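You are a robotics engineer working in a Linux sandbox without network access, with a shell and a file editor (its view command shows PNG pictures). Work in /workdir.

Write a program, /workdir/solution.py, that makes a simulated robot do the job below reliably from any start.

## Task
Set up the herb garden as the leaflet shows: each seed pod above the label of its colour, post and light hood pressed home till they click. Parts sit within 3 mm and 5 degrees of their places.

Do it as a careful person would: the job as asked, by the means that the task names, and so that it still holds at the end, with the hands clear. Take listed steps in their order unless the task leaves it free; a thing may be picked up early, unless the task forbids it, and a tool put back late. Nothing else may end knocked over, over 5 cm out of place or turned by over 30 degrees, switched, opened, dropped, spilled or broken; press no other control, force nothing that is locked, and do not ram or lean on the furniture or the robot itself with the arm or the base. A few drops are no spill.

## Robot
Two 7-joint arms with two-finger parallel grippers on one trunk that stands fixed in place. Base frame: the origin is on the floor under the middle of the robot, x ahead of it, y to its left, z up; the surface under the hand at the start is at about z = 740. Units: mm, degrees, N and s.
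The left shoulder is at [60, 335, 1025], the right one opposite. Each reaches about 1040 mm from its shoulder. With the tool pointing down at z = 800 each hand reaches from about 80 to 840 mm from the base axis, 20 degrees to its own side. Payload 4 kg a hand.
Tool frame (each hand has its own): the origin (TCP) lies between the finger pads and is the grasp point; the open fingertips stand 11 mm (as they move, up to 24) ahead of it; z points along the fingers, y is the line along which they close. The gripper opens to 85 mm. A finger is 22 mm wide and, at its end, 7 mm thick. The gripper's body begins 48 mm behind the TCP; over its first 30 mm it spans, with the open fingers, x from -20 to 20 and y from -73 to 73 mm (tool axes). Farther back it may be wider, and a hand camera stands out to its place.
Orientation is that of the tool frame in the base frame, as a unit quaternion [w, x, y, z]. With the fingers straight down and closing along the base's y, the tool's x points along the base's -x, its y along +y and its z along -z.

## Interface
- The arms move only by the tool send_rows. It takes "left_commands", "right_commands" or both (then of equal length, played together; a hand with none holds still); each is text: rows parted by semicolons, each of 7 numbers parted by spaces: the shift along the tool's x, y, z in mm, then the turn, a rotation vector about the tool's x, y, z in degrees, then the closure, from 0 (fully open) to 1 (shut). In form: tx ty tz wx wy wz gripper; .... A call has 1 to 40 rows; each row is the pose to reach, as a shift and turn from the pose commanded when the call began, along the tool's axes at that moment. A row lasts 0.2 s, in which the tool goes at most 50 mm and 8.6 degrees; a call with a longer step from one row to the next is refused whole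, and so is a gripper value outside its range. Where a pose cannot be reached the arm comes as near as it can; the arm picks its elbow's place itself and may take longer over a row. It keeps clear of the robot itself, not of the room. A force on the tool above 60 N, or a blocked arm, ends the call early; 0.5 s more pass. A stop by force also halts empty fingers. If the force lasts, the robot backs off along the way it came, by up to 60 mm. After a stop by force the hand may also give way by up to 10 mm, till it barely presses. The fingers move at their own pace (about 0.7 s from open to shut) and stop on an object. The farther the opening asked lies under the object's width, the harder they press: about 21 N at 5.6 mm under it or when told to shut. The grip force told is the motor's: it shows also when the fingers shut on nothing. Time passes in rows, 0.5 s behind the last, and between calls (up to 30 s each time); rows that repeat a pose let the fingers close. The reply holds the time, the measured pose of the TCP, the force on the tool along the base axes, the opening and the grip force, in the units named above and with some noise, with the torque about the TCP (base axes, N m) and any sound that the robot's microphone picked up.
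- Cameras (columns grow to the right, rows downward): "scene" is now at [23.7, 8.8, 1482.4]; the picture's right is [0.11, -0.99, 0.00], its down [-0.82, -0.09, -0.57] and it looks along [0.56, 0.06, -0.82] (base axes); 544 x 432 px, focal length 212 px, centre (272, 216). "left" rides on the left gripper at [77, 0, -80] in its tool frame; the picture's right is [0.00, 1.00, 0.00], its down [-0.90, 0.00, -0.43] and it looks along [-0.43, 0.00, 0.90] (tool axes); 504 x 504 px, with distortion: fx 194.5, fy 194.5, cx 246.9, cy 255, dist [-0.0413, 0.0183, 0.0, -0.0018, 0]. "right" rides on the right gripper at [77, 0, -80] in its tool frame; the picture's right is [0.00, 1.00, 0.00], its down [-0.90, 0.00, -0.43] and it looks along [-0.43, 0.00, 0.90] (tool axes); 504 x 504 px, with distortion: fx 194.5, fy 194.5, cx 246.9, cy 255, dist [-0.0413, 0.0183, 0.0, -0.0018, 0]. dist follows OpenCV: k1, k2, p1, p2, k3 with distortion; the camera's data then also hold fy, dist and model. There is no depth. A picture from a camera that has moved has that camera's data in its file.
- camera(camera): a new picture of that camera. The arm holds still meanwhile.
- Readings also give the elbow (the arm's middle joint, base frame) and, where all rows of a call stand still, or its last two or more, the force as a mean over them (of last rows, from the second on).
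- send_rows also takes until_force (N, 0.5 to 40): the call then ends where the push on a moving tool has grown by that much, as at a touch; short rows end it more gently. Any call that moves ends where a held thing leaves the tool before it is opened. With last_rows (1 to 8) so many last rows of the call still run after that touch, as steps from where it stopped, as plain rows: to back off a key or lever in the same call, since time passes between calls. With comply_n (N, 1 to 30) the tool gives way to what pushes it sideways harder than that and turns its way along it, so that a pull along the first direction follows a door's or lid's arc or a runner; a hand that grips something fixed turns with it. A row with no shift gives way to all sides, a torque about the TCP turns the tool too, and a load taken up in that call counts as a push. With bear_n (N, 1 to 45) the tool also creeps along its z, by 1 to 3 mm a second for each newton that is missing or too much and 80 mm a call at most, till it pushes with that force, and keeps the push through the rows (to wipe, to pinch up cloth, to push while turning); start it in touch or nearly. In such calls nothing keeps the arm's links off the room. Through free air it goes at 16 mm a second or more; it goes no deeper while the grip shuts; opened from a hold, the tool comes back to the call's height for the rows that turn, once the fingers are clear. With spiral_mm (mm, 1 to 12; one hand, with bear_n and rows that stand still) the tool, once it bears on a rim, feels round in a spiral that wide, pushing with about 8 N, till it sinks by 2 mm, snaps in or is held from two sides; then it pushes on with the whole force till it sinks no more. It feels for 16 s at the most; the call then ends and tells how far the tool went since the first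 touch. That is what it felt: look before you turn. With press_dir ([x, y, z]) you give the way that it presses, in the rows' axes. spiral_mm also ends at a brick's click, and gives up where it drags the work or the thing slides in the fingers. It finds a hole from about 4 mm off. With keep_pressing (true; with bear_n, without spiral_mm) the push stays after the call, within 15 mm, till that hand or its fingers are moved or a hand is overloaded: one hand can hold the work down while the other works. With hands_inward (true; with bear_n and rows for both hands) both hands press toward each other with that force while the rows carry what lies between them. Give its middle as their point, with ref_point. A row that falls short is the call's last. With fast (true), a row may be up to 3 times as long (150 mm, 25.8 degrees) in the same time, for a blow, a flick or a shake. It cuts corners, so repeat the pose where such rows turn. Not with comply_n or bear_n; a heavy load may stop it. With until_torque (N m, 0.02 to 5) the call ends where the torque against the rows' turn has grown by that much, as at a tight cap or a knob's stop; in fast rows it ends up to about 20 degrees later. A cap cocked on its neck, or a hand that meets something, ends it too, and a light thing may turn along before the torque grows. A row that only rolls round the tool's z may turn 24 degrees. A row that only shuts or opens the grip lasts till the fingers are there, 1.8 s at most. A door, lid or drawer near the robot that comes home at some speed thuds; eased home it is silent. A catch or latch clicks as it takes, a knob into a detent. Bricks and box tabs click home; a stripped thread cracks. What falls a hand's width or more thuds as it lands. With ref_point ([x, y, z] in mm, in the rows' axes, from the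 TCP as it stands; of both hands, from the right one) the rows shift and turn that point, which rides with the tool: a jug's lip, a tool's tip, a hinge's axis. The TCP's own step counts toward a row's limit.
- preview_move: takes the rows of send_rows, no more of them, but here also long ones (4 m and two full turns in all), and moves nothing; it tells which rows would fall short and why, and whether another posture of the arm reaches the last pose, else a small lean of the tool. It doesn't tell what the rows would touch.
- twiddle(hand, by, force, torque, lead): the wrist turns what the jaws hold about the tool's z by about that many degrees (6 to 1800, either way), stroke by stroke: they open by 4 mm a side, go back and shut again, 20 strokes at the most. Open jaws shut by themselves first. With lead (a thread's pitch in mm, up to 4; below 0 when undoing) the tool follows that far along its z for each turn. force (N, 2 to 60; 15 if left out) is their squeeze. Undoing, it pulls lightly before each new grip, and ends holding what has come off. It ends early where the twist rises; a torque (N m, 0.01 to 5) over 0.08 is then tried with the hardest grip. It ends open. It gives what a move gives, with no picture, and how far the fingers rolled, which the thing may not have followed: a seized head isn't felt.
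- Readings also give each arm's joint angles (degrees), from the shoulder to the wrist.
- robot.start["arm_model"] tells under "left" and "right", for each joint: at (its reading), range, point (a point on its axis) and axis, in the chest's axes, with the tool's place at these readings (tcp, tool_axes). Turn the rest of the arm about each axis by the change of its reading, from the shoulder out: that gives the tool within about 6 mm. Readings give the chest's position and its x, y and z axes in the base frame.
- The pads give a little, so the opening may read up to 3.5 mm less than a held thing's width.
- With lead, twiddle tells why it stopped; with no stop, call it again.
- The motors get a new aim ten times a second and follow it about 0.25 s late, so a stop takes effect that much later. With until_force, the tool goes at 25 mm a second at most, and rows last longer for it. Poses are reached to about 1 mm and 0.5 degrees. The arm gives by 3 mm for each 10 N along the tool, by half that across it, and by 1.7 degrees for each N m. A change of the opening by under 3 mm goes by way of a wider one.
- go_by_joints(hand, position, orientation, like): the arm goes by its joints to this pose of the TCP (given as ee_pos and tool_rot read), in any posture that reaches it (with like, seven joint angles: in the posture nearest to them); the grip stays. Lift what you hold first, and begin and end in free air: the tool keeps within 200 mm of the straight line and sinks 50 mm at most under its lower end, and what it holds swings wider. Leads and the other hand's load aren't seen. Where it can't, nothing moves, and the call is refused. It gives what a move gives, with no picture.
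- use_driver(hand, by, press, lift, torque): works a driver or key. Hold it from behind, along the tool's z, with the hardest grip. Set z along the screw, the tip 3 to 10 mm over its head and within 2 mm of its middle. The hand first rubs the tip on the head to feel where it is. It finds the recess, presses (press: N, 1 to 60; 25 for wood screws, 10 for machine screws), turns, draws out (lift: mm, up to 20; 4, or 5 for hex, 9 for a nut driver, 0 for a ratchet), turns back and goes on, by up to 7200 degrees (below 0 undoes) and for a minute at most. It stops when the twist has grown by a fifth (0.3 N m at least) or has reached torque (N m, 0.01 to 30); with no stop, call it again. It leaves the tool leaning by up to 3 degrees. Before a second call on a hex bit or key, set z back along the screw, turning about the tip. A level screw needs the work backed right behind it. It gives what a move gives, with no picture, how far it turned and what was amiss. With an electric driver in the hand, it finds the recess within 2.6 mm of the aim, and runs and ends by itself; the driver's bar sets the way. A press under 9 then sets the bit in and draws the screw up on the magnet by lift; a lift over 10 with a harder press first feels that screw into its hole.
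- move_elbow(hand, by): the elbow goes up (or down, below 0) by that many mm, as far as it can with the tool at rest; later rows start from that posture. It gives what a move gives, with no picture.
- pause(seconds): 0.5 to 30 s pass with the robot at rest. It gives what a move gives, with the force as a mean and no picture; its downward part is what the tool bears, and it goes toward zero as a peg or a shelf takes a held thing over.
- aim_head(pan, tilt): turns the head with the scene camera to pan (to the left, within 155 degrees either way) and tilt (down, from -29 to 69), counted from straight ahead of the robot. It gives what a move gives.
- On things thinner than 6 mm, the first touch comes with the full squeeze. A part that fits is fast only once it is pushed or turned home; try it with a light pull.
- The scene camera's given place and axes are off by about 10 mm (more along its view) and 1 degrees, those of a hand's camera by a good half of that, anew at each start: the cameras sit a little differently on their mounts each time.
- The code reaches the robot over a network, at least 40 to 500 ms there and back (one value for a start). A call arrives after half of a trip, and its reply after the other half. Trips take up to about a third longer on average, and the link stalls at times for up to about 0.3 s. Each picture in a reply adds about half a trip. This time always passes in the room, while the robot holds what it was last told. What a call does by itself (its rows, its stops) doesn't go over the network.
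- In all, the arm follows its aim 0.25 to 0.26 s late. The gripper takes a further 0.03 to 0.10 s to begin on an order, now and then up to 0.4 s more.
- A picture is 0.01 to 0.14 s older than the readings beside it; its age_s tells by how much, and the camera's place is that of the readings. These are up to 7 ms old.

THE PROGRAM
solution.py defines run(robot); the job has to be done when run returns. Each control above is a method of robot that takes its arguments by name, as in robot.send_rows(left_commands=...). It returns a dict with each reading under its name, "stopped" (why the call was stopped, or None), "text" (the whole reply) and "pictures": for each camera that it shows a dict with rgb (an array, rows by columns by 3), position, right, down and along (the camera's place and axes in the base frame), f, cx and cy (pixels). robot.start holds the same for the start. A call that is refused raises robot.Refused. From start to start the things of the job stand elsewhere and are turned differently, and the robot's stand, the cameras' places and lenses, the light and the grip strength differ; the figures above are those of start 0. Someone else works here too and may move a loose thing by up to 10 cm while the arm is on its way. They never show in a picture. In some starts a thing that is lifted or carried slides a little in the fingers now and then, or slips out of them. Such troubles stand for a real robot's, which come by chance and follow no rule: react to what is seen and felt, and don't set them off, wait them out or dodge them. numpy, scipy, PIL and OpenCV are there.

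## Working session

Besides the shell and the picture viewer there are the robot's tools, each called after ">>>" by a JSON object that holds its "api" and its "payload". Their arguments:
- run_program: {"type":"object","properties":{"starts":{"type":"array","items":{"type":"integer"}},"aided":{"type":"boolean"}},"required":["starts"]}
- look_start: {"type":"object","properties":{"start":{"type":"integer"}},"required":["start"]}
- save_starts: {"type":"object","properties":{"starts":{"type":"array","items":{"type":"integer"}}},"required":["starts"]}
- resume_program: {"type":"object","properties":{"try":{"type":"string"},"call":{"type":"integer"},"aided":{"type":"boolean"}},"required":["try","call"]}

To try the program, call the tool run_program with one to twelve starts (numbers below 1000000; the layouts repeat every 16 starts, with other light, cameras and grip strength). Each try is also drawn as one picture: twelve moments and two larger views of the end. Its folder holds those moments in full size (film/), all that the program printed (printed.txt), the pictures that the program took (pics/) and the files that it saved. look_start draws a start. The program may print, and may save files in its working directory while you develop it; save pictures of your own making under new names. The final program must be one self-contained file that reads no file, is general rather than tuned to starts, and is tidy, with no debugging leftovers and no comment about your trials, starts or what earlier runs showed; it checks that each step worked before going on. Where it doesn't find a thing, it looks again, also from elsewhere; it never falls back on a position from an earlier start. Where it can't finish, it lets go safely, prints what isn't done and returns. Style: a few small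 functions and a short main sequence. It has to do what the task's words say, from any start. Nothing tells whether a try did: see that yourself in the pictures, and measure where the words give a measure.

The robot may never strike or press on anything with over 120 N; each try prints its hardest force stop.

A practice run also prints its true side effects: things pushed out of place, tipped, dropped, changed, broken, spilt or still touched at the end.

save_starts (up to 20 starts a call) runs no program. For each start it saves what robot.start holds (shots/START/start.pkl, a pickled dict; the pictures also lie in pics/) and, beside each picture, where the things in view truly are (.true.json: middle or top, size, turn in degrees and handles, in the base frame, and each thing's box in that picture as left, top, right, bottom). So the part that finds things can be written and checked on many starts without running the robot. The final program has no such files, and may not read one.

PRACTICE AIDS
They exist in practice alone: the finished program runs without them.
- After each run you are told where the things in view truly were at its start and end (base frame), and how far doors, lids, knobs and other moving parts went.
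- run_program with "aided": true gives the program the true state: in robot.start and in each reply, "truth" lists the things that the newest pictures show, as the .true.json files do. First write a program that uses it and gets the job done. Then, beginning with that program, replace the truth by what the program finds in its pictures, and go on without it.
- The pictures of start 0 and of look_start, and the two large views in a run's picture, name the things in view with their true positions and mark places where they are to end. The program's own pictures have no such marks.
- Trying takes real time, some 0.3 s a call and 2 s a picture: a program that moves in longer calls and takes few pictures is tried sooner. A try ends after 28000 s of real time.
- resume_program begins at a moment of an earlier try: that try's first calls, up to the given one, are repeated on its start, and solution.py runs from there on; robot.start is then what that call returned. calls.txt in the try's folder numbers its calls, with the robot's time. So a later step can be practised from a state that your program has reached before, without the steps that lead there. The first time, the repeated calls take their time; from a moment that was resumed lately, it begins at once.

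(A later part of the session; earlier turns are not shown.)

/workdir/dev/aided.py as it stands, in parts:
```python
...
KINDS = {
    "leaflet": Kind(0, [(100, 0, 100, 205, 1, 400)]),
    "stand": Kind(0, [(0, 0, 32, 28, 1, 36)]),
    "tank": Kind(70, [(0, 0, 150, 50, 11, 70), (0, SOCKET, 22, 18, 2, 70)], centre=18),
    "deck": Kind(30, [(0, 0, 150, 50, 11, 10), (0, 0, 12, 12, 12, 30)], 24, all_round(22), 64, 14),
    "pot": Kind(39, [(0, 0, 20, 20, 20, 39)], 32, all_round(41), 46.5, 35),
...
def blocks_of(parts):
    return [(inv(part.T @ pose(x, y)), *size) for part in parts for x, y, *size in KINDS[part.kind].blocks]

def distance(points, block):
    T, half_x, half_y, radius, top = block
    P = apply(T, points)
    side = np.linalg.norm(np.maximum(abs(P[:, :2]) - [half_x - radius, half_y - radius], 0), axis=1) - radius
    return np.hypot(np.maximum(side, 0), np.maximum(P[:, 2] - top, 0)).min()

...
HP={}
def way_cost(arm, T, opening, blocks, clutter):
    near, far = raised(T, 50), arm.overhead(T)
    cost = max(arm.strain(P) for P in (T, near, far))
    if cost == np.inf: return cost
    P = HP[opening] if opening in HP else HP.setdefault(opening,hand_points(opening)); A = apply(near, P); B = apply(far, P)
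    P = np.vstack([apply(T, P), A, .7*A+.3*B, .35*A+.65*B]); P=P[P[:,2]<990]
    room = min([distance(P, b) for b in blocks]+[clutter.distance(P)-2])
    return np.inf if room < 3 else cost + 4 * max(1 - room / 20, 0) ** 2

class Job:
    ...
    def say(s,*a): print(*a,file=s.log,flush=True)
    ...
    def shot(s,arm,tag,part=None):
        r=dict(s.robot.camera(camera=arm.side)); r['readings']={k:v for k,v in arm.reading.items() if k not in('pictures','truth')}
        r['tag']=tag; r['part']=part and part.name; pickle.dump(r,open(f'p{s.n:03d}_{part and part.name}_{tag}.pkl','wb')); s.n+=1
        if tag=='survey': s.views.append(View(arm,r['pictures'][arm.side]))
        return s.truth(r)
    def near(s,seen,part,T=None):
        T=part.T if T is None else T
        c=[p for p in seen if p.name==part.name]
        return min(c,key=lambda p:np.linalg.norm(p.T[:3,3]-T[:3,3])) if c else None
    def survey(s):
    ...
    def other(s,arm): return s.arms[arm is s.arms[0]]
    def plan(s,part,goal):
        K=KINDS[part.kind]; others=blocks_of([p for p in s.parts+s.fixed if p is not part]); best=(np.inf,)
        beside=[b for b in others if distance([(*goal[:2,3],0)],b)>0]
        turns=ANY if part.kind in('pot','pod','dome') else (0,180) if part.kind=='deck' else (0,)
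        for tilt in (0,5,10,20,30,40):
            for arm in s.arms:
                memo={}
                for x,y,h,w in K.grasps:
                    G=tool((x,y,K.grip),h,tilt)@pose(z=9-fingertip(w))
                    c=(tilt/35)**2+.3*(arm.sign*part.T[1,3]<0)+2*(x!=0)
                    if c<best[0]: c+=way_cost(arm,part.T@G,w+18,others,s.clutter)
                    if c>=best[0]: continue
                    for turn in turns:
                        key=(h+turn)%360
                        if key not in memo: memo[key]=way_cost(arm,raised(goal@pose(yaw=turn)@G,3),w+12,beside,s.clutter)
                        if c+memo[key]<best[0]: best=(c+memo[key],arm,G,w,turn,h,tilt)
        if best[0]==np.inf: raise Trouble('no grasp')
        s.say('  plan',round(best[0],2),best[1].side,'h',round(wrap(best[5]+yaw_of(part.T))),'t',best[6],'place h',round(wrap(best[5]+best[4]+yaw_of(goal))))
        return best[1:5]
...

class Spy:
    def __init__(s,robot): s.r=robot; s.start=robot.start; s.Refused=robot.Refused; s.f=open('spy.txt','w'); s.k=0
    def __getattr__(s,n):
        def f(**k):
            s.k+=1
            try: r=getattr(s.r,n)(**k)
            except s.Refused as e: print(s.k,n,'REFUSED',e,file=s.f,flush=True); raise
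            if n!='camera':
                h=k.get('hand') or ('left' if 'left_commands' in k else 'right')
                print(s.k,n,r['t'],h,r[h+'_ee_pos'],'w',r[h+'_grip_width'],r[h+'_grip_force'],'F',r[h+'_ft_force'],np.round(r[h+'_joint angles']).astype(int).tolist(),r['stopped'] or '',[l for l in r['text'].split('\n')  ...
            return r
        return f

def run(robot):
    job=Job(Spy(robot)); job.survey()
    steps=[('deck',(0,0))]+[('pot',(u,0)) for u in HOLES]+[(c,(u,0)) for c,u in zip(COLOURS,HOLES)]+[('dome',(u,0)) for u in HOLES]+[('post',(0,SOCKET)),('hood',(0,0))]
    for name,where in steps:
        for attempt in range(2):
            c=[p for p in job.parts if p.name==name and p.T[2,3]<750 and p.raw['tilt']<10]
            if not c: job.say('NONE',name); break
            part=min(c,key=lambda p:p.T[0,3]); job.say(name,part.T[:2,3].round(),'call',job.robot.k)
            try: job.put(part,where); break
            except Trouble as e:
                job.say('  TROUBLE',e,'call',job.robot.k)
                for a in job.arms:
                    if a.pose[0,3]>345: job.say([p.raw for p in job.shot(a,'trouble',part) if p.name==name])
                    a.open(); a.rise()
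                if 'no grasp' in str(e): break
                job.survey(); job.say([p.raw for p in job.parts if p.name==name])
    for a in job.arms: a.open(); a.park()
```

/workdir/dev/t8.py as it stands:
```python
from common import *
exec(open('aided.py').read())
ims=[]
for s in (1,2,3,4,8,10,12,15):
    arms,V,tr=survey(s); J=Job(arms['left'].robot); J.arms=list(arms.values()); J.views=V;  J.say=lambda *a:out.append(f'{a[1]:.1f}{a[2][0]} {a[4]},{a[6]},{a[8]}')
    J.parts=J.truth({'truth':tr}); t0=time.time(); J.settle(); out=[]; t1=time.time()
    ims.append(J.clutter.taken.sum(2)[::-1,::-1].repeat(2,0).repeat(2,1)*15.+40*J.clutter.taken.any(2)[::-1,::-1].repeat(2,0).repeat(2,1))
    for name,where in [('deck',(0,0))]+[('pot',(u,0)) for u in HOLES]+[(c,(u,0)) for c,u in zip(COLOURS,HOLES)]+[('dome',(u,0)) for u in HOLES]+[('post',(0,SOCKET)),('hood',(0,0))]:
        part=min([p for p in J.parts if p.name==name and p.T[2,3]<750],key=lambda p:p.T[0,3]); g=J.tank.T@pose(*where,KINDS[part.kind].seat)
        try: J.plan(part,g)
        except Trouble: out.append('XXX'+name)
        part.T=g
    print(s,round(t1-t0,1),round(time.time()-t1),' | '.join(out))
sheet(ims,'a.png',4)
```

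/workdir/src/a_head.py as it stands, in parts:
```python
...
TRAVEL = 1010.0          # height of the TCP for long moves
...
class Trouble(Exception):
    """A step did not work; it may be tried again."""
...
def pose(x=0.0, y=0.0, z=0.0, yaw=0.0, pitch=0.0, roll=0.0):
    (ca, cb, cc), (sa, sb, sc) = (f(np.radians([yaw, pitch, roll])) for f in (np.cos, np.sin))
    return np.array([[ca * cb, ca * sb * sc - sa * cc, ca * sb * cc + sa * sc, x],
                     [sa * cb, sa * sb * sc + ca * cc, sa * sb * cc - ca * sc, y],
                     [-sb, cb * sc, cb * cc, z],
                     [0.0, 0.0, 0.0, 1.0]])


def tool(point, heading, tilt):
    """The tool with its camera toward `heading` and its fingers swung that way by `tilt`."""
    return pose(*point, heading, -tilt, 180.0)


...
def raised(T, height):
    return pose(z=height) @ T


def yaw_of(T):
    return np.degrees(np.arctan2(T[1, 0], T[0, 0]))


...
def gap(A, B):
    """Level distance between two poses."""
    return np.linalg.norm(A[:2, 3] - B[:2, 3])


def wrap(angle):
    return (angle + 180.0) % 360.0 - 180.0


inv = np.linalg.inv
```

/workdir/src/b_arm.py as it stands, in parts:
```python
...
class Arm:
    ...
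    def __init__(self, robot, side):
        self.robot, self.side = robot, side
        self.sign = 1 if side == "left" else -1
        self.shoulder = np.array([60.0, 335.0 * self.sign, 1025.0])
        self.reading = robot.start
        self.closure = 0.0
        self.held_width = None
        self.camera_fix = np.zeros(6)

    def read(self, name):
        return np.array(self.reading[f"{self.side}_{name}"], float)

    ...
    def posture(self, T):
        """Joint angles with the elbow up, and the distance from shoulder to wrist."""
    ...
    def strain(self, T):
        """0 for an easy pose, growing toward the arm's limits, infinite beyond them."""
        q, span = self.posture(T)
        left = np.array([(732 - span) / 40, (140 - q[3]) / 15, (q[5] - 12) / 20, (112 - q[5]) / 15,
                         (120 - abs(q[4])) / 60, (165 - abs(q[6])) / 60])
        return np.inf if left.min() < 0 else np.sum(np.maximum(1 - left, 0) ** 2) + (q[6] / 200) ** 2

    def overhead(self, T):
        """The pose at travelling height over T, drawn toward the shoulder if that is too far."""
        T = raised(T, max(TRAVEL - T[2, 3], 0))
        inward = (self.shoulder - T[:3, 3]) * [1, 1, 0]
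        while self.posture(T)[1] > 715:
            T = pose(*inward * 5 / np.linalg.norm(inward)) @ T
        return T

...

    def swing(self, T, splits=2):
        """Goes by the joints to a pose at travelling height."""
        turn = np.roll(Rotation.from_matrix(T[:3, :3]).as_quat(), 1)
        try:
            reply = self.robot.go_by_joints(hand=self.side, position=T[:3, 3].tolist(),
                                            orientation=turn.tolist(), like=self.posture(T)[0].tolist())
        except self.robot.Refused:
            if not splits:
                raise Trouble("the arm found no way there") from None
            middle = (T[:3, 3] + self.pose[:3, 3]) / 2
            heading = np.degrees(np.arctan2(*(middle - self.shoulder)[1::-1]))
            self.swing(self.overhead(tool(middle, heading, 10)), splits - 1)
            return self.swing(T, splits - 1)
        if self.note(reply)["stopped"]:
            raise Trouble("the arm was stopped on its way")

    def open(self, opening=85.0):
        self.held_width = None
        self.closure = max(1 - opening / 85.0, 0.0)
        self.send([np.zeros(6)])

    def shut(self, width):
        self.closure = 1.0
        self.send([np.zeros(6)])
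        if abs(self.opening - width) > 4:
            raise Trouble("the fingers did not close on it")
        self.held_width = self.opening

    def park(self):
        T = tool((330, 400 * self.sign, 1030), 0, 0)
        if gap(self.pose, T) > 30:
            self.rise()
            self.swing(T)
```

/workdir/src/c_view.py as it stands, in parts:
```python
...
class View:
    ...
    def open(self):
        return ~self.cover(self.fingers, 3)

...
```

```bash
cd /workdir
python3 - <<'E'
s=open('/workdir/src/b_arm.py').read()
a=s.index('    def overhead'); b=s.index('    def swing')
s=s[:a]+'''    def way_up(self, T, height):
        """From T straight up as far as the arm reaches, then inward to the travelling height."""
        knee, top = raised(T, 50), raised(T, max(height - T[2, 3], 0))
        while knee[2, 3] < height - 10 and self.posture(knee)[1] < 718:
            knee = raised(knee, 10)
        inward = (self.shoulder - T[:3, 3]) * [1, 1, 0]
        while self.posture(top)[1] > 718:
            top = pose(*inward * 5 / np.linalg.norm(inward)) @ top
        return [top] if gap(knee, top) < 1 else [knee, top]

    def note(self, reply, aim):
        self.reading = reply
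        self.aim = self.pose if reply["stopped"] or aim is None else aim
        if self.held_width and self.opening < self.held_width - 8:
            self.held_width = None
            raise Trouble("it slipped out of the fingers")
        return not reply["stopped"]

    def send(self, rows, aim, **options):
        text = ";".join(" ".join(f"{v:.3f}" for v in (*row, self.closure)) for row in rows)
        return self.note(self.robot.send_rows(**{f"{self.side}_commands": text}, **options), aim)

    def line(self, T, step=30.0, **options):
        """Moves straight to T; tells whether the move ran to its end."""
        D = inv(self.aim) @ T
        move = np.r_[D[:3, 3], Rotation.from_matrix(D[:3, :3]).as_rotvec(degrees=True)]
        count = min(int(max(np.linalg.norm(move[:3]) / step, np.linalg.norm(move[3:]) / 6)) + 1, 39)
        return self.send([move * min(i / count, 1) for i in range(1, count + 2)], T, **options)

    def feel_in(self, force):
        """Bears down and feels round for the way in."""
        self.send([np.zeros(6)] * 3, None, bear_n=force, spiral_mm=4, press_dir=list(-self.aim[2, :3]))

    def rise(self, height=TRAVEL):
        if self.pose[2, 3] < height - 20:
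            for T in self.way_up(self.aim, height):
                self.line(T, 25)

    def come_over(self, T, height=TRAVEL):
        """Goes up, across and down to T."""
        self.rise(height)
        *way, top = self.way_up(T, height)
        self.swing(top)
        for stop in [stop for stop in way if stop[2, 3] > T[2, 3] + 55] + [T]:
            if not self.line(stop):
                raise Trouble("the hand met something on its way down")

'''+s[b:]
s=s.replace("self.swing(self.overhead(tool(middle, heading, 10)), splits - 1)","self.swing(self.way_up(tool(middle, heading, 10), middle[2])[-1], splits - 1)")
s=s.replace('if self.note(reply)["stopped"]:','if not self.note(reply, T):').replace("self.send([np.zeros(6)])","self.send([np.zeros(6)], self.aim)")
s=s.replace("        self.closure = 0.0\n","        self.aim = self.pose\n        self.closure = 0.0\n")
s=s.replace("(120 - abs(q[4])) / 60, (165 - abs(q[6])) / 60])","(120 - abs(q[4])) / 60, (165 - abs(q[6])) / 60, (self.sign * T[1, 3] + 280) / 250])")
open('/workdir/src/b_arm.py','w').write(s)

s=open('/workdir/dev/aided.py').read()
s=s.replace("near, far = raised(T, 50), arm.overhead(T)\n    cost = max(arm.strain(P) for P in (T, near, far))\n    if cost == np.inf: return cost","if arm.strain(T)==np.inf: return np.inf\n    way=arm.way_up(T,height); near,far=way[0],way[-1]\n    cost = max(arm.strain(P) for P in (T, near, far))\n    if cost == np.inf: return cost")
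s=s.replace("blocks, clutter):","blocks, clutter, height):").replace("s.clutter)","s.clutter,TRAVEL+50*(part.kind=='post'))").replace("+.3*(arm.sign*part.T[1,3]<0)","").replace("(0,5,10,20,30,40)","(0,5,10,-10,20,30,40)")
a=s.index("    def put"); b=s.index("class Spy")
s=s[:a]+'''    def garden(s,seen):
        t=s.near(seen,s.tank); d=[p for p in seen if p.name=='deck' and abs(p.raw['centre'][2]-819)<2]
        if d and s.placed: s.tank.T=pose(*d[0].T[:2,3],740,yaw_of(s.tank.T)+wrap(2*(yaw_of(d[0].T)-yaw_of(s.tank.T)))/2)
        elif t: s.tank.T=t.T
    def put(s,part,where):
        K=KINDS[part.kind]; seat=pose(*where,K.seat); H=TRAVEL+50*(part.kind=='post')
        for _ in range(4):
            arm,G,w,turn=s.plan(part,s.tank.T@seat); s.other(arm).park(); arm.rise(); arm.closure=1-(w+18)/85
            arm.come_over(raised(part.T@G,50))
            seen=s.shot(arm,'look',part)
            p=s.near([p for p in seen if not any(q is not part and q.name==p.name and np.linalg.norm(q.T[:3,3]-p.T[:3,3])<10 for q in s.parts)],part)
            if p is None: raise Trouble('gone')
            d=gap(p.T,part.T); part.T=p.T if part.kind not in('pot','pod','dome') else pose(*p.T[:3,3],yaw_of(part.T))
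            if d>8: s.say('  ! MOVED at look',round(d)); continue
            if d>1: arm.line(raised(part.T@G,42))
            ok=arm.line(part.T@G,8,until_force=6)
            seen=s.shot(arm,'around',part); p=s.near(seen,part)
            if not ok or p is None or gap(p.T,part.T)>4: s.say('  ! MOVED/touch at around',ok,p and p.raw['centre']); continue
            break
        else: raise Trouble('never got there')
        arm.shut(w); hold=inv(arm.pose)@part.T; hold[1,3]=inv(G)[1,3]
        arm.line(raised(arm.aim,50),15)
        goal=s.tank.T@seat@pose(yaw=turn)
        arm.come_over(raised(goal@inv(hold),K.lead+25),H)
        for tag in ('hover','above'):
            seen=s.shot(arm,tag,part); p=s.near(seen,part,arm.pose@hold); s.garden(seen)
            e=(inv(arm.pose)@p.T)[:3,3]-hold[:3,3] if p else np.zeros(3)
            if p and (np.linalg.norm(e)>2 or p.raw['tilt']>1): s.say('  !',tag,'in hand',e.round(1),p.raw['tilt'],p.raw['yaw'],round(yaw_of(arm.pose@hold)),'w',arm.opening)
            if p and np.linalg.norm(e)>2: hold[:3,3]+=e
            goal=s.tank.T@seat@pose(yaw=turn)
            if tag=='hover': arm.line(raised(goal@inv(hold),K.lead))
        short=lambda:round((arm.pose@hold)[2,3]-goal[2,3],1)
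        ok=arm.line(raised(goal@inv(hold),-3 if K.push<10 else -14),3,until_force=K.push)
        s.say('  in',short(),'snap' if 'snap' in arm.reading['text'] else '')
        if short()>{'pot':14,'pod':12}.get(part.kind,2.5):
            s.shot(arm,'stuck',part); t0=arm.reading['t']; arm.feel_in(10); s.say('  ! felt',short(),round(arm.reading['t']-t0,1),arm.read('ft_force'),[l for l in arm.reading['text'].split('\\n') if ':' not in l[:22] or 'heard' in l or 'stop' in l or 'spiral' in l])
        if arm.read('ft_force')[2]>5: arm.line(raised(arm.pose,0.5))
        arm.open(w+12); arm.line(raised(arm.aim,60),15)
        seen=s.shot(arm,'after',part); p=s.near(seen,part,goal); s.garden(seen)
        s.say('  after',p and (inv(s.tank.T@seat)@p.T)[:3,3].round(1),p and p.raw['tilt'])
        part.T=s.tank.T@seat; s.placed.append(part)

'''+s[b:]
s=s.replace("r['stopped'] or '',","(r['stopped'] or '')[:70],'E',np.round(np.array(r[h+'_ee_pos'])-s.aim[:3,3],1) if s.aim is not None else '',")
s=s.replace("s.k=0\n","s.k=0; s.aim=None\n")
s=s.replace("    job=Job(Spy(robot)); job.survey()","""    job=Job(Spy(robot)); send=Arm.send
    def spy(a,rows,aim,**o): job.robot.aim=aim; r=send(a,rows,aim,**o); job.robot.aim=None; return r
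    Arm.send=spy; job.survey()""")
s=s.replace("job.say('  TROUBLE',e,'call',job.robot.k)","job.say('  ! TROUBLE',e,'call',job.robot.k)")
s=s.replace("                    if a.pose[0,3]>345: job.say([p.raw for p in job.shot(a,'trouble',part) if p.name==name])\n","")
s=s.replace("job.survey(); job.say([p.raw for p in job.parts if p.name==name])","""old=job.parts; job.survey(); odd=[p for p in job.parts if not any(q.name==p.name and np.linalg.norm(q.T[:3,3]-p.T[:3,3])<6 for q in old)]
                job.say('  ! now',[(p.name,p.raw['centre'],p.raw['yaw'],p.raw['tilt']) for p in odd])
                for p in odd[:2]:
                    a=job.arms[p.T[1,3]<0]; job.other(a).park()
                    for h in(-50,0,50):
                        try: a.come_over(tool((*p.T[:2,3],TRAVEL if p.T[1,3]<-80 and h else 960),h,15)); job.shot(a,'odd',p)
                        except Trouble: pass""")
s=s.replace("c=[p for p in job.parts if p.name==name and p.T[2,3]<750 and p.raw['tilt']<10]","c=[p for p in job.parts if p.name==name and p.T[2,3]<750 and p.raw['tilt']<10 and (p.kind=='deck' or distance([p.T[:3,3]],blocks_of([job.tank])[0])>0)]")
s=s.replace("if not c: job.say('NONE',name); break","if not c: job.say('  ! NONE',name); break")
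s=s.replace("        for attempt in range(2):","        if name!='deck' and not job.placed: break\n        for attempt in range(2):")
open('/workdir/dev/aided.py','w').write(s)
E
cat src/a_head.py src/b_arm.py src/c_view.py dev/aided.py > solution.py; cd dev; python3 t8.py | cut -c1-330 | head -3
cat > log.sh <<'E'
for d in "$@"; do echo == $d $(grep -c "^  after" $d/log.txt) placed; awk '/^[a-z]/{n=$1} /^  !/{print n,$0} /^  in/{s=s" "$2 substr($3,1,1)} /^  after/{gsub(/[][]/," "); if($2*$2+$3*$3>2.5||$4*$4>1||$5>1) print n,$0} END{print "short:",s}' $d/log.txt | cut -c1-400 | tr -s ' '; done
E
```

```text
1 0.3 2 1.1l -60,20,29 | 0.0l -17,0,-46 | 0.0l -12,0,-16 | 0.1l -35,0,-16 | 0.8l 17,20,-1 | 2.6l 3,40,29 | 0.0l -20,0,-16 | 0.1l -3,10,-16 | 0.0l -26,5,-31 | 0.1r 19,-10,44 | 0.1l -91,0,-16 | 0.0r 18,0,14 | 0.1r 81,5,29 | 0.9r -82,0,-1 | 0.7l -85,0,-91
2 0.2 2 0.7l -45,20,25 | 0.0l -27,0,-50 | 0.0l -5,0,-35 | 0.0l -2,0,-35 | 0.4l -5,20,-20 | 0.0l -19,0,-50 | 0.1l -60,5,-35 | 0.0l -1,5,-35 | 0.2l -8,-10,25 | 0.0r 10,0,25 | 0.2r -49,-10,10 | 0.0r 3,0,-5 | 0.1r -31,5,10 | 0.9r -97,-10,-20 | 0.8l -53,-10,-110
3 0.2 3 0.3l -7,10,-84 | 0.1l 2,-10,-39 | 0.2l 44,-10,6 | 0.0l -24,0,-9 | 1.2l -156,-10,-24 | 1.0l 132,-10,-39 | 4.7l -25,40,21 | 0.1l 1,10,-9 | 0.0l 3,0,-24 | 0.1r 16,0,51 | 0.0l -33,0,-9 | 0.2r 22,0,21 | 1.1r 35,5,36 | 1.6r -97,10,6 | 2.2l 67,20,96
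```

>>> {"api": "run_program", "payload": {"starts": [32,34,36,37,38,41,42,43], "aided": true}}

```text
start 32: the program ran to its end; ended at 472 s after 296 calls; force stops 0; side effects: none; picture: runs/012_start32/film.png
truly, at the start (base frame, mm): herb garden tank middle [566.0, 19.0, 775.0], turned -83.0 degrees; planting deck middle [723.0, 0.0, 755.0], turned -90.0 degrees; net pot middle [606.0, 248.0, 759.0], turned 130.0 degrees; green seed pod middle [716.0, 294.0, 763.0], turned -85.0 degrees; sprouting dome middle [366.0, -112.0, 758.0], turned 14.0 degrees; net pot middle [358.0, 117.0, 759.0], turned 19.0 degrees; blue seed pod middle [756.0, 238.0, 763.0], turned -105.0 degrees; sprouting dome middle [594.0, -346.0, 758.0], turned -40.0 degrees; net pot middle [411.0, 230.0, 759.0], turned -99.0 degrees; red seed pod middle [661.0, 321.0, 763.0], turned 111.0 degrees; sprouting dome middle [445.0, -265.0, 758.0], turned 16.0 degrees; net pot middle [432.0, 62.0, 759.0], turned -163.0 degrees; yellow seed pod middle [486.0, 231.0, 763.0], turned -112.0 degrees; sprouting dome middle [818.0, -247.0, 758.0], turned -49.0 degrees; lamp post middle [662.0, -238.0, 831.0], turned -112.0 degrees; grow light hood middle [623.0, 449.0, 752.0], turned 16.0 degrees
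truly, at the end (base frame, mm): herb garden tank middle [567.0, 20.0, 775.0], turned -83.0 degrees; planting deck middle [548.0, 17.0, 819.0], turned -83.0 degrees; net pot middle [563.0, -94.0, 806.0], turned 95.0 degrees; green seed pod middle [534.0, 129.0, 814.0], turned -115.0 degrees; sprouting dome middle [535.0, 128.0, 836.0], turned 37.0 degrees; net pot middle [535.0, 128.0, 806.0], turned 33.0 degrees; blue seed pod middle [543.0, 64.0, 814.0], turned 70.0 degrees; sprouting dome middle [554.0, -30.0, 836.0], turned -7.0 degrees; net pot middle [542.0, 64.0, 806.0], turned -144.0 degrees; red seed pod middle [554.0, -30.0, 814.0], turned 37.0 degrees; sprouting dome middle [542.0, 64.0, 836.0], turned 82.0 degrees; net pot middle [555.0, -30.0, 806.0], turned 143.0 degrees; yellow seed pod middle [563.0, -94.0, 814.0], turned -114.0 degrees; sprouting dome middle [563.0, -94.0, 836.0], turned -7.0 degrees; lamp post middle [616.0, 26.0, 855.0], turned -83.0 degrees; grow light hood middle [579.0, 21.0, 936.0], turned -83.0 degrees

start 34: the program ran to its end; ended at 529 s after 294 calls; force stops 0; side effects: none; picture: runs/012_start34/film.png
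truly, at the start (base frame, mm): herb garden tank middle [403.0, -12.0, 775.0], turned -20.0 degrees; planting deck middle [723.0, 0.0, 755.0], turned -90.0 degrees; net pot middle [562.0, 155.0, 759.0], turned -65.0 degrees; green seed pod middle [622.0, 206.0, 763.0], turned -109.0 degrees; sprouting dome middle [719.0, -355.0, 758.0], turned 119.0 degrees; net pot middle [777.0, 295.0, 759.0], turned 70.0 degrees; blue seed pod middle [699.0, 212.0, 763.0], turned 135.0 degrees; sprouting dome middle [518.0, -172.0, 758.0], turned 11.0 degrees; net pot middle [415.0, 146.0, 759.0], turned -177.0 degrees; red seed pod middle [696.0, 267.0, 763.0], turned 74.0 degrees; sprouting dome middle [482.0, -287.0, 758.0], turned -50.0 degrees; net pot middle [579.0, 277.0, 759.0], turned -62.0 degrees; yellow seed pod middle [362.0, 266.0, 763.0], turned -53.0 degrees; sprouting dome middle [601.0, -300.0, 758.0], turned -72.0 degrees; lamp post middle [695.0, -203.0, 831.0], turned -97.0 degrees; grow light hood middle [562.0, 496.0, 752.0], turned 37.0 degrees
truly, at the end (base frame, mm): herb garden tank middle [405.0, -14.0, 775.0], turned -19.0 degrees; planting deck middle [399.0, -32.0, 819.0], turned -19.0 degrees; net pot middle [355.0, -16.0, 806.0], turned -93.0 degrees; green seed pod middle [293.0, 5.0, 814.0], turned -140.0 degrees; blue seed pod middle [355.0, -16.0, 814.0], turned 158.0 degrees; sprouting dome middle [354.0, -16.0, 836.0], turned 55.0 degrees; net pot middle [293.0, 5.0, 806.0], turned 163.0 degrees; sprouting dome middle [293.0, 5.0, 836.0], turned -34.0 degrees; net pot middle [444.0, -47.0, 806.0], turned -92.0 degrees; lamp post middle [422.0, 33.0, 855.0], turned -19.0 degrees; grow light hood middle [410.0, -2.0, 936.0], turned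 -19.0 degrees; pan support middle [568.0, -485.0, 765.0], turned 80.0 degrees; large burner crown middle [533.0, -615.0, 750.0], turned -55.0 degrees

start 36: the program ran to its end; ended at 561 s after 297 calls; force stops 0; side effects: none; picture: runs/012_start36/film.png
truly, at the start (base frame, mm): herb garden tank middle [430.0, 30.0, 775.0], turned -68.0 degrees; planting deck middle [718.0, 0.0, 755.0], turned -89.0 degrees; net pot middle [639.0, 251.0, 759.0], turned 27.0 degrees; green seed pod middle [723.0, 258.0, 763.0], turned -142.0 degrees; sprouting dome middle [482.0, -332.0, 758.0], turned 31.0 degrees; net pot middle [841.0, 287.0, 759.0], turned 71.0 degrees; blue seed pod middle [705.0, 310.0, 763.0], turned 53.0 degrees; sprouting dome middle [557.0, -213.0, 758.0], turned -86.0 degrees; net pot middle [520.0, 272.0, 759.0], turned 43.0 degrees; red seed pod middle [618.0, 9.0, 763.0], turned 45.0 degrees; sprouting dome middle [454.0, -207.0, 758.0], turned 143.0 degrees; net pot middle [425.0, 240.0, 759.0], turned 53.0 degrees; yellow seed pod middle [766.0, 348.0, 763.0], turned 71.0 degrees; sprouting dome middle [709.0, -307.0, 758.0], turned -166.0 degrees; lamp post middle [683.0, -222.0, 831.0], turned -113.0 degrees; grow light hood middle [572.0, 466.0, 752.0], turned -32.0 degrees
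truly, at the end (base frame, mm): herb garden tank middle [428.0, 31.0, 775.0], turned -68.0 degrees; planting deck middle [411.0, 24.0, 819.0], turned -68.0 degrees; net pot middle [429.0, -19.0, 806.0], turned -21.0 degrees; green seed pod middle [368.0, 127.0, 814.0], turned 175.0 degrees; sprouting dome middle [391.0, 67.0, 836.0], turned 127.0 degrees; net pot middle [453.0, -81.0, 806.0], turned 8.0 degrees; blue seed pod middle [393.0, 68.0, 814.0], turned 20.0 degrees; sprouting dome middle [428.0, -20.0, 836.0], turned -23.0 degrees; net pot middle [393.0, 68.0, 806.0], turned 7.0 degrees; red seed pod middle [429.0, -20.0, 814.0], turned 24.0 degrees; sprouting dome middle [369.0, 127.0, 836.0], turned 157.0 degrees; net pot middle [368.0, 127.0, 806.0], turned -9.0 degrees; yellow seed pod middle [452.0, -80.0, 814.0], turned 24.0 degrees; sprouting dome middle [452.0, -80.0, 836.0], turned -53.0 degrees; grow light hood middle [439.0, 36.0, 936.0], turned -68.0 degrees; pan support middle [568.0, -485.0, 765.0], turned 80.0 degrees

start 37: the program ran to its end; ended at 554 s after 284 calls; force stops 0; side effects: none; picture: runs/012_start37/film.png
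truly, at the start (base frame, mm): herb garden tank middle [573.0, -5.0, 775.0], turned -88.0 degrees; planting deck middle [723.0, 0.0, 755.0], turned -90.0 degrees; net pot middle [444.0, 106.0, 759.0], turned 19.0 degrees; green seed pod middle [543.0, 222.0, 763.0], turned 124.0 degrees; sprouting dome middle [408.0, -157.0, 758.0], turned -111.0 degrees; net pot middle [365.0, 208.0, 759.0], turned -3.0 degrees; blue seed pod middle [657.0, 213.0, 763.0], turned -52.0 degrees; sprouting dome middle [798.0, -353.0, 758.0], turned -33.0 degrees; net pot middle [418.0, 35.0, 759.0], turned 61.0 degrees; red seed pod middle [841.0, 251.0, 763.0], turned 109.0 degrees; sprouting dome middle [396.0, -33.0, 758.0], turned -13.0 degrees; net pot middle [719.0, 288.0, 759.0], turned -94.0 degrees; yellow seed pod middle [740.0, 193.0, 763.0], turned 174.0 degrees; sprouting dome middle [467.0, -253.0, 758.0], turned 50.0 degrees; lamp post middle [693.0, -227.0, 831.0], turned -109.0 degrees; grow light hood middle [681.0, 479.0, 752.0], turned 29.0 degrees
truly, at the end (base frame, mm): herb garden tank middle [575.0, -4.0, 775.0], turned -88.0 degrees; planting deck middle [557.0, -5.0, 819.0], turned -88.0 degrees; net pot middle [558.0, -52.0, 806.0], turned -40.0 degrees; green seed pod middle [553.0, 107.0, 814.0], turned 92.0 degrees; sprouting dome middle [555.0, 43.0, 836.0], turned -72.0 degrees; net pot middle [553.0, 107.0, 806.0], turned -14.0 degrees; blue seed pod middle [555.0, 42.0, 814.0], turned -117.0 degrees; sprouting dome middle [561.0, -116.0, 836.0], turned 32.0 degrees; net pot middle [555.0, 43.0, 806.0], turned 91.0 degrees; red seed pod middle [841.0, 251.0, 763.0], turned 109.0 degrees; sprouting dome middle [553.0, 107.0, 836.0], turned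 -12.0 degrees; net pot middle [561.0, -117.0, 806.0], turned -148.0 degrees; yellow seed pod middle [560.0, -118.0, 814.0], turned -166.0 degrees; sprouting dome middle [558.0, -52.0, 836.0], turned 122.0 degrees; lamp post middle [624.0, -2.0, 855.0], turned -88.0 degrees; grow light hood middle [587.0, -4.0, 936.0], turned -88.0 degrees

start 38: the program ran to its end; ended at 514 s after 292 calls; force stops 0; side effects: none; picture: runs/012_start38/film.png
truly, at the start (base frame, mm): herb garden tank middle [568.0, -21.0, 775.0], turned -91.0 degrees; planting deck middle [735.0, 79.0, 755.0], turned -90.0 degrees; net pot middle [807.0, 295.0, 759.0], turned -162.0 degrees; green seed pod middle [552.0, 270.0, 763.0], turned 138.0 degrees; sprouting dome middle [814.0, -330.0, 758.0], turned 118.0 degrees; net pot middle [452.0, 149.0, 759.0], turned -82.0 degrees; blue seed pod middle [551.0, 191.0, 763.0], turned 5.0 degrees; sprouting dome middle [451.0, -197.0, 758.0], turned -177.0 degrees; net pot middle [441.0, 43.0, 759.0], turned -149.0 degrees; red seed pod middle [650.0, 224.0, 763.0], turned 16.0 degrees; sprouting dome middle [393.0, -331.0, 758.0], turned 31.0 degrees; net pot middle [611.0, 353.0, 759.0], turned 64.0 degrees; yellow seed pod middle [681.0, 306.0, 763.0], turned 83.0 degrees; sprouting dome middle [429.0, -110.0, 758.0], turned 128.0 degrees; lamp post middle [654.0, -233.0, 831.0], turned -74.0 degrees; grow light hood middle [603.0, 471.0, 752.0], turned 9.0 degrees
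truly, at the end (base frame, mm): herb garden tank middle [570.0, -24.0, 775.0], turned -91.0 degrees; planting deck middle [553.0, -24.0, 819.0], turned -91.0 degrees; net pot middle [551.0, -136.0, 806.0], turned 134.0 degrees; green seed pod middle [555.0, 87.0, 814.0], turned 87.0 degrees; sprouting dome middle [551.0, -136.0, 836.0], turned 164.0 degrees; net pot middle [554.0, 23.0, 806.0], turned -134.0 degrees; blue seed pod middle [554.0, 23.0, 814.0], turned 1.0 degrees; sprouting dome middle [552.0, -71.0, 836.0], turned 179.0 degrees; net pot middle [555.0, 87.0, 806.0], turned -166.0 degrees; red seed pod middle [552.0, -71.0, 814.0], turned -29.0 degrees; sprouting dome middle [555.0, 88.0, 836.0], turned -31.0 degrees; net pot middle [552.0, -71.0, 806.0], turned -17.0 degrees; yellow seed pod middle [550.0, -136.0, 814.0], turned 30.0 degrees; sprouting dome middle [554.0, 24.0, 836.0], turned 179.0 degrees; lamp post middle [620.0, -25.0, 855.0], turned -91.0 degrees; grow light hood middle [583.0, -24.0, 936.0], turned -91.0 degrees

start 41: the program crashed; ended at 321 s after 151 calls; force stops 0; side effects: none; picture: runs/012_start41/film.png
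truly, at the start (base frame, mm): herb garden tank middle [566.0, 0.0, 775.0], turned -90.0 degrees; planting deck middle [717.0, 26.0, 755.0], turned 87.0 degrees; net pot middle [741.0, 285.0, 759.0], turned 115.0 degrees; green seed pod middle [544.0, 239.0, 763.0], turned -69.0 degrees; sprouting dome middle [713.0, -204.0, 758.0], turned 148.0 degrees; net pot middle [668.0, 301.0, 759.0], turned -115.0 degrees; blue seed pod middle [802.0, 241.0, 763.0], turned 41.0 degrees; sprouting dome middle [497.0, -261.0, 758.0], turned -29.0 degrees; net pot middle [426.0, 204.0, 759.0], turned 100.0 degrees; red seed pod middle [400.0, 273.0, 763.0], turned -79.0 degrees; sprouting dome middle [359.0, -17.0, 758.0], turned 128.0 degrees; net pot middle [386.0, 367.0, 759.0], turned 16.0 degrees; yellow seed pod middle [659.0, 230.0, 763.0], turned -163.0 degrees; sprouting dome middle [686.0, -317.0, 758.0], turned -143.0 degrees; lamp post middle [579.0, -313.0, 831.0], turned -89.0 degrees; grow light hood middle [643.0, 446.0, 752.0], turned -20.0 degrees
truly, at the end (base frame, mm): herb garden tank middle [566.0, 0.0, 775.0], turned -90.0 degrees; planting deck middle [549.0, 0.0, 819.0], turned 90.0 degrees; net pot middle [548.0, -112.0, 806.0], turned 62.0 degrees; green seed pod middle [549.0, 112.0, 814.0], turned -103.0 degrees; sprouting dome middle [713.0, -204.0, 758.0], turned 148.0 degrees; net pot middle [549.0, -47.0, 806.0], turned 137.0 degrees; blue seed pod middle [809.0, 247.0, 753.0], turned 90.0 degrees; sprouting dome middle [497.0, -261.0, 758.0], turned -29.0 degrees; net pot middle [548.0, 47.0, 806.0], turned 59.0 degrees; red seed pod middle [400.0, 273.0, 763.0], turned -79.0 degrees; sprouting dome middle [359.0, -17.0, 758.0], turned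 128.0 degrees; net pot middle [549.0, 112.0, 806.0], turned -18.0 degrees; yellow seed pod middle [659.0, 230.0, 763.0], turned -163.0 degrees; sprouting dome middle [686.0, -317.0, 758.0], turned -143.0 degrees; lamp post middle [579.0, -313.0, 831.0], turned -89.0 degrees; grow light hood middle [643.0, 446.0, 752.0], turned -20.0 degrees
Traceback (most recent call last):
  File "solution.py", line 495, in run
    try: job.put(part,where); break
         ~~~~~~~^^^^^^^^^^^^
  File "solution.py", line 452, in put
    arm.come_over(raised(goal@inv(hold),K.lead+25),H)
    ~~~~~~~~~~~~~^^^^^^^^^^^^^^^^^^^^^^^^^^^^^^^^^^^^
  File "solution.py", line 185, in come_over
    self.swing(top)
    ~~~~~~~~~~^^^^^
  File "solution.py", line 203, in swing
    if not self.note(reply, T):
           ~~~~~~~~~^^^^^^^^^^
  File "solution.py", line 158, in note
    raise Trouble("it slipped out of the fingers")
<run_path>.Trouble: it slipped out of the fingers

During handling of the above exception, another exception occurred:

Traceback (most recent call last):
  File "solution.py", line 504, in run
    a=job.arms[p.T[1,3]<0]; job.other(a).park()
      ~~~~~~~~^^^^^^^^^^^^
TypeError: list indices must be integers or slices, not numpy.bool

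start 42: the program crashed; ended at 318 s after 170 calls; force stops 0; side effects: none; picture: runs/012_start42/film.png
truly, at the start (base frame, mm): herb garden tank middle [486.0, 14.0, 775.0], turned -132.0 degrees; planting deck middle [711.0, 10.0, 755.0], turned -91.0 degrees; net pot middle [509.0, 252.0, 759.0], turned 101.0 degrees; green seed pod middle [649.0, 210.0, 763.0], turned 26.0 degrees; sprouting dome middle [718.0, -305.0, 758.0], turned 60.0 degrees; net pot middle [359.0, 276.0, 759.0], turned -38.0 degrees; blue seed pod middle [386.0, 212.0, 763.0], turned 44.0 degrees; sprouting dome middle [564.0, -249.0, 758.0], turned -72.0 degrees; net pot middle [725.0, 224.0, 759.0], turned -176.0 degrees; red seed pod middle [665.0, 279.0, 763.0], turned -164.0 degrees; sprouting dome middle [452.0, -227.0, 758.0], turned 126.0 degrees; net pot middle [572.0, 210.0, 759.0], turned 167.0 degrees; yellow seed pod middle [805.0, 358.0, 763.0], turned -174.0 degrees; sprouting dome middle [568.0, -365.0, 758.0], turned 14.0 degrees; lamp post middle [686.0, -215.0, 831.0], turned -66.0 degrees; grow light hood middle [571.0, 452.0, 752.0], turned 48.0 degrees
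truly, at the end (base frame, mm): herb garden tank middle [486.0, 14.0, 775.0], turned -132.0 degrees; planting deck middle [473.0, 26.0, 819.0], turned -132.0 degrees; net pot middle [505.0, 61.0, 806.0], turned 136.0 degrees; green seed pod middle [548.0, 109.0, 814.0], turned 48.0 degrees; sprouting dome middle [718.0, -305.0, 758.0], turned 60.0 degrees; net pot middle [548.0, 108.0, 806.0], turned -26.0 degrees; blue seed pod middle [505.0, 61.0, 814.0], turned 90.0 degrees; sprouting dome middle [564.0, -249.0, 758.0], turned -72.0 degrees; net pot middle [399.0, -57.0, 806.0], turned 34.0 degrees; red seed pod middle [626.0, 122.0, 763.0], turned 21.0 degrees; sprouting dome middle [452.0, -227.0, 758.0], turned 126.0 degrees; net pot middle [441.0, -8.0, 806.0], turned 156.0 degrees; yellow seed pod middle [805.0, 358.0, 763.0], turned -174.0 degrees; sprouting dome middle [568.0, -365.0, 758.0], turned 14.0 degrees; lamp post middle [686.0, -215.0, 831.0], turned -66.0 degrees; grow light hood middle [571.0, 452.0, 752.0], turned 48.0 degrees
Traceback (most recent call last):
  File "solution.py", line 495, in run
    try: job.put(part,where); break
         ~~~~~~~^^^^^^^^^^^^
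  File "solution.py", line 452, in put
    arm.come_over(raised(goal@inv(hold),K.lead+25),H)
    ~~~~~~~~~~~~~^^^^^^^^^^^^^^^^^^^^^^^^^^^^^^^^^^^^
  File "solution.py", line 185, in come_over
    self.swing(top)
    ~~~~~~~~~~^^^^^
  File "solution.py", line 203, in swing
    if not self.note(reply, T):
           ~~~~~~~~~^^^^^^^^^^
  File "solution.py", line 158, in note
    raise Trouble("it slipped out of the fingers")
<run_path>.Trouble: it slipped out of the fingers

During handling of the above exception, another exception occurred:

Traceback (most recent call last):
  File "solution.py", line 504, in run
    a=job.arms[p.T[1,3]<0]; job.other(a).park()
      ~~~~~~~~^^^^^^^^^^^^
TypeError: list indices must be integers or slices, not numpy.bool

start 43: the program ran to its end; ended at 508 s after 295 calls; force stops 0; side effects: none; picture: runs/012_start43/film.png
truly, at the start (base frame, mm): herb garden tank middle [625.0, 33.0, 775.0], turned -89.0 degrees; planting deck middle [765.0, 26.0, 755.0], turned -89.0 degrees; net pot middle [446.0, 174.0, 759.0], turned -94.0 degrees; green seed pod middle [869.0, 386.0, 763.0], turned 136.0 degrees; sprouting dome middle [688.0, -218.0, 758.0], turned 102.0 degrees; net pot middle [617.0, 339.0, 759.0], turned -66.0 degrees; blue seed pod middle [771.0, 351.0, 763.0], turned -90.0 degrees; sprouting dome middle [480.0, -120.0, 758.0], turned -41.0 degrees; net pot middle [769.0, 291.0, 759.0], turned 87.0 degrees; red seed pod middle [397.0, 395.0, 763.0], turned 34.0 degrees; sprouting dome middle [465.0, 1.0, 758.0], turned 134.0 degrees; net pot middle [461.0, 80.0, 759.0], turned 109.0 degrees; yellow seed pod middle [504.0, 305.0, 763.0], turned -106.0 degrees; sprouting dome middle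 [392.0, -259.0, 758.0], turned 102.0 degrees; lamp post middle [770.0, -246.0, 831.0], turned -69.0 degrees; grow light hood middle [558.0, 542.0, 752.0], turned -14.0 degrees
truly, at the end (base frame, mm): herb garden tank middle [626.0, 34.0, 775.0], turned -89.0 degrees; planting deck middle [608.0, 35.0, 819.0], turned -89.0 degrees; net pot middle [606.0, 147.0, 806.0], turned -91.0 degrees; green seed pod middle [606.0, 146.0, 814.0], turned 91.0 degrees; sprouting dome middle [611.0, -77.0, 836.0], turned 136.0 degrees; net pot middle [609.0, -13.0, 806.0], turned -133.0 degrees; blue seed pod middle [607.0, 82.0, 814.0], turned -164.0 degrees; sprouting dome middle [609.0, -13.0, 836.0], turned 1.0 degrees; net pot middle [611.0, -77.0, 806.0], turned -14.0 degrees; red seed pod middle [608.0, -12.0, 814.0], turned 108.0 degrees; sprouting dome middle [608.0, 81.0, 836.0], turned 121.0 degrees; net pot middle [607.0, 82.0, 806.0], turned 74.0 degrees; yellow seed pod middle [611.0, -77.0, 814.0], turned -88.0 degrees; sprouting dome middle [606.0, 147.0, 836.0], turned 121.0 degrees; lamp post middle [676.0, 35.0, 855.0], turned -89.0 degrees; grow light hood middle [639.0, 34.0, 936.0], turned -89.0 degrees
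```

```bash
cd /workdir; bash dev/log.sh runs/012*
```

```text
== runs/012_start32 15 placed
pot ! felt 6.0 5.3 [0.2 0.7 1.3] ["left joints allow a turn about the tool's z of: [210.0, -210.0]", 'the left tool went since the first touch: [-3.6, -1.4, -17.9]', 'stopped in row 3 (left hand): it sank and bears again, or is held from two sides; the commanded pose is now the measured one']
short: 0.0 24.1 4.9 5.5 6.3 1.9 3.0 0.4 1.6 -0.2 -0.2 -0.6 -0.2 -0.1s 0.0s
== runs/012_start34 15 placed
pot ! felt 8.0 18.7 [-2.8 -1.7 8.9] ["left joints allow a turn about the tool's z of: [250.0, -200.0]", 'the left tool went since the first touch: [1.4, 1.2, 0.0]']
short: 2.2 4.5 4.2 4.4 23.8 1.3 2.3 2.2 2.6 -0.4 0.1 -0.5 -0.2 -0.3s 0.2s
== runs/012_start36 15 placed
pot ! felt 16.1 18.0 [2.1 1.2 7.4] ["left joints allow a turn about the tool's z of: [240.0, -250.0]", 'the left tool went since the first touch: [2.2, -0.9, -4.8]']
pot after 3.4 2.6 18. 19
pot ! hover in hand [ 0.3 -0.2 -0.8] 2 8.0 8 w 39.6
pot ! above in hand [-0.4 -0.2 -1.4] 2 8.0 8 w 39.6
pot ! felt 9.5 5.6 [-0.6 0.6 0.4] ["left joints allow a turn about the tool's z of: [190.0, -280.0]", 'the left tool went since the first touch: [-3.1, -2.1, -13.8]', 'stopped in row 3 (left hand): it sank and bears again, or is held from two sides; the commanded pose is now the measured one']
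dome ! hover in hand [ 0.6 0.7 -3.3] 0 127.0 127 w 41.4
short: -0.0 23.5 5.6 4.8 23.5 3.1 2.3 2.0 3.2 -0.1 1.0 -0.3 -0.2 0.1s -0.4s
== runs/012_start37 14 placed
red ! TROUBLE no grasp call 146
yellow after 2. -1. 0. 0
hood ! MOVED at look 64
short: 0.1 5.7 4.9 5.3 7.0 1.4 1.2 4.9 -0.3 -0.4 -0.5 -0.1 0.0s 0.0s
== runs/012_start38 15 placed
pot ! felt 16.8 3.4 [-0.2 0.7 0.5] ["left joints allow a turn about the tool's z of: [160.0, -240.0]", 'the left tool went since the first touch: [0.1, 2.8, -6.3]', 'stopped in row 3 (left hand): it sank and bears again, or is held from two sides; the commanded pose is now the measured one']
pot after -4. -0.2 18. 18
short: 0.2 4.9 4.4 23.4 7.5 1.4 1.6 2.2 3.0 -0.3 -0.2 -0.2 -0.4 -0.1s -0.7s
== runs/012_start41 6 placed
blue ! TROUBLE it slipped out of the fingers call 133
blue ! now [('blue', [809.0, 247.0, 753.0], 90.0, 90)]
short: -0.2 5.8 4.8 4.5 6.2 1.3
== runs/012_start42 7 placed
pot after 0.2 1.6 0. 0
pot ! hover in hand [-2.6 -0.3 -0.4] 1 32.0 48 w 39.5
red ! TROUBLE it slipped out of the fingers call 152
red ! now [('red', [626.0, 122.0, 763.0], 21.0, 0)]
short: -0.3 6.6 4.2 5.2 7.0 1.4 3.3
== runs/012_start43 15 placed
short: -0.0 4.1 5.7 5.9 7.9 5.9 4.2 2.8 2.7 -0.2 -0.4 -0.1 -0.2 0.0s 0.3s
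```

```bash
cd /workdir
python3 - <<'E'
import re,glob,numpy as np
for d in sorted(glob.glob('/workdir/runs/012*')):
    E=[[float(x) for x in m.group(1).split()] for l in open(d+'/spy.txt') if 'stopped' not in l and (m:=re.search(r'E \[(.*?)\]',l))]
    E=np.array(E); E=E[abs(E).max(1)<4]; print(d[-2:],len(E),E.mean(0).round(2),E.std(0).round(2),np.percentile(np.hypot(E[:,0],E[:,1]),[50,90,99]).round(1))
E
grep -E "^(12[6-9]|13[0-4]) " runs/012_start41/spy.txt | cut -c1-220;  grep -E "^(149|15[0-2]) " runs/012_start42/spy.txt | cut -c1-220
```

```text
32 155 [0.08 0.02 0.04] [0.72 0.81 0.76] [0.9 1.7 2.5]
34 152 [-0.01 -0.06  0.05] [0.44 0.43 0.4 ] [0.5 0.9 1.4]
36 153 [-0.12  0.01  0.01] [0.44 0.38 0.43] [0.4 0.9 1.3]
37 148 [-0.17  0.08  0.04] [0.71 0.73 0.78] [0.8 1.7 2.1]
38 152 [-0.02 -0.01  0.08] [0.41 0.41 0.45] [0.4 0.9 1.3]
41 66 [-0.18  0.2   0.03] [0.69 0.65 0.74] [0.7 1.5 2.2]
42 77 [-0.17  0.12  0.1 ] [0.8  0.71 0.73] [0.8 1.7 2.7]
43 155 [-0.04 -0.04 -0.04] [0.87 0.99 0.96] [0.9 2.1 3. ]
127 send_rows 268.5 left [801.0, 243.7, 796.2] w 45.3 0.1 F [0.3, -0.3, -1.0] [4, 74, 3, 22, -12, 78, -117]  E [ 0.2  0.3 -0.6] 
129 send_rows 271.1 left [801.0, 243.8, 797.0] w 26.4 25.9 F [0.4, 0.4, 0.9] [4, 74, 3, 22, -12, 79, -117]  E [0.2 0.4 0.2] 
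130 send_rows 273.0 left [801.0, 243.8, 847.0] w 26.4 25.5 F [-0.9, 0.1, 0.0] [3, 74, 4, 13, -12, 88, -118]  E [0.2 0.4 0.2] 
131 send_rows 275.1 left [799.7, 242.7, 887.1] w 26.4 25.7 F [1.0, -1.2, 0.6] [3, 76, 4, 1, -12, 97, -120]  E [-1.1 -0.7 -9.7] 
132 send_rows 277.6 left [733.6, 252.9, 1002.1] w 26.4 26.0 F [0.6, 0.0, 0.1] [3, 53, 3, 32, -11, 90, -118]  E [-2.7  1.5 -7.9] 
133 go_by_joints 280.5 left [720.2, 227.6, 1001.2] w 0.0 20.9 F [-0.1, -0.2, -0.2] [4, 53, 0, 31, -10, 93, -104] stopped (left hand): the held thing left the tool; the commanded pose  E  ['heard: thud']
134 send_rows 282.4 left [720.5, 228.3, 1001.8] w 85.2 0.1 F [-0.3, 0.3, -0.4] [4, 53, 0, 31, -10, 93, -104]  E [0.3 0.7 0.6] 
149 send_rows 277.6 left [665.2, 279.0, 797.2] w 26.5 25.7 F [-0.5, -0.2, 0.5] [5, 54, 0, 68, 0, 58, -6]  E [0.2 0.  0.2] 
150 send_rows 279.4 left [665.8, 279.1, 847.3] w 26.5 26.2 F [0.1, 0.3, 0.9] [5, 50, 0, 65, 0, 64, -6]  E [0.8 0.1 0.3] 
151 send_rows 281.8 left [665.2, 278.8, 1009.7] w 26.5 25.3 F [0.5, 0.4, -0.5] [5, 44, 0, 47, 0, 88, -6]  E [ 0.2 -0.2 -0.3] 
152 go_by_joints 284.8 left [589.3, 123.8, 1012.2] w 0.1 15.2 F [-0.8, -1.2, -1.6] [22, 37, 1, 60, 0, 83, 30] stopped (left hand): the held thing left the tool; the commanded pose  E  ['heard: thud, thud']
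```

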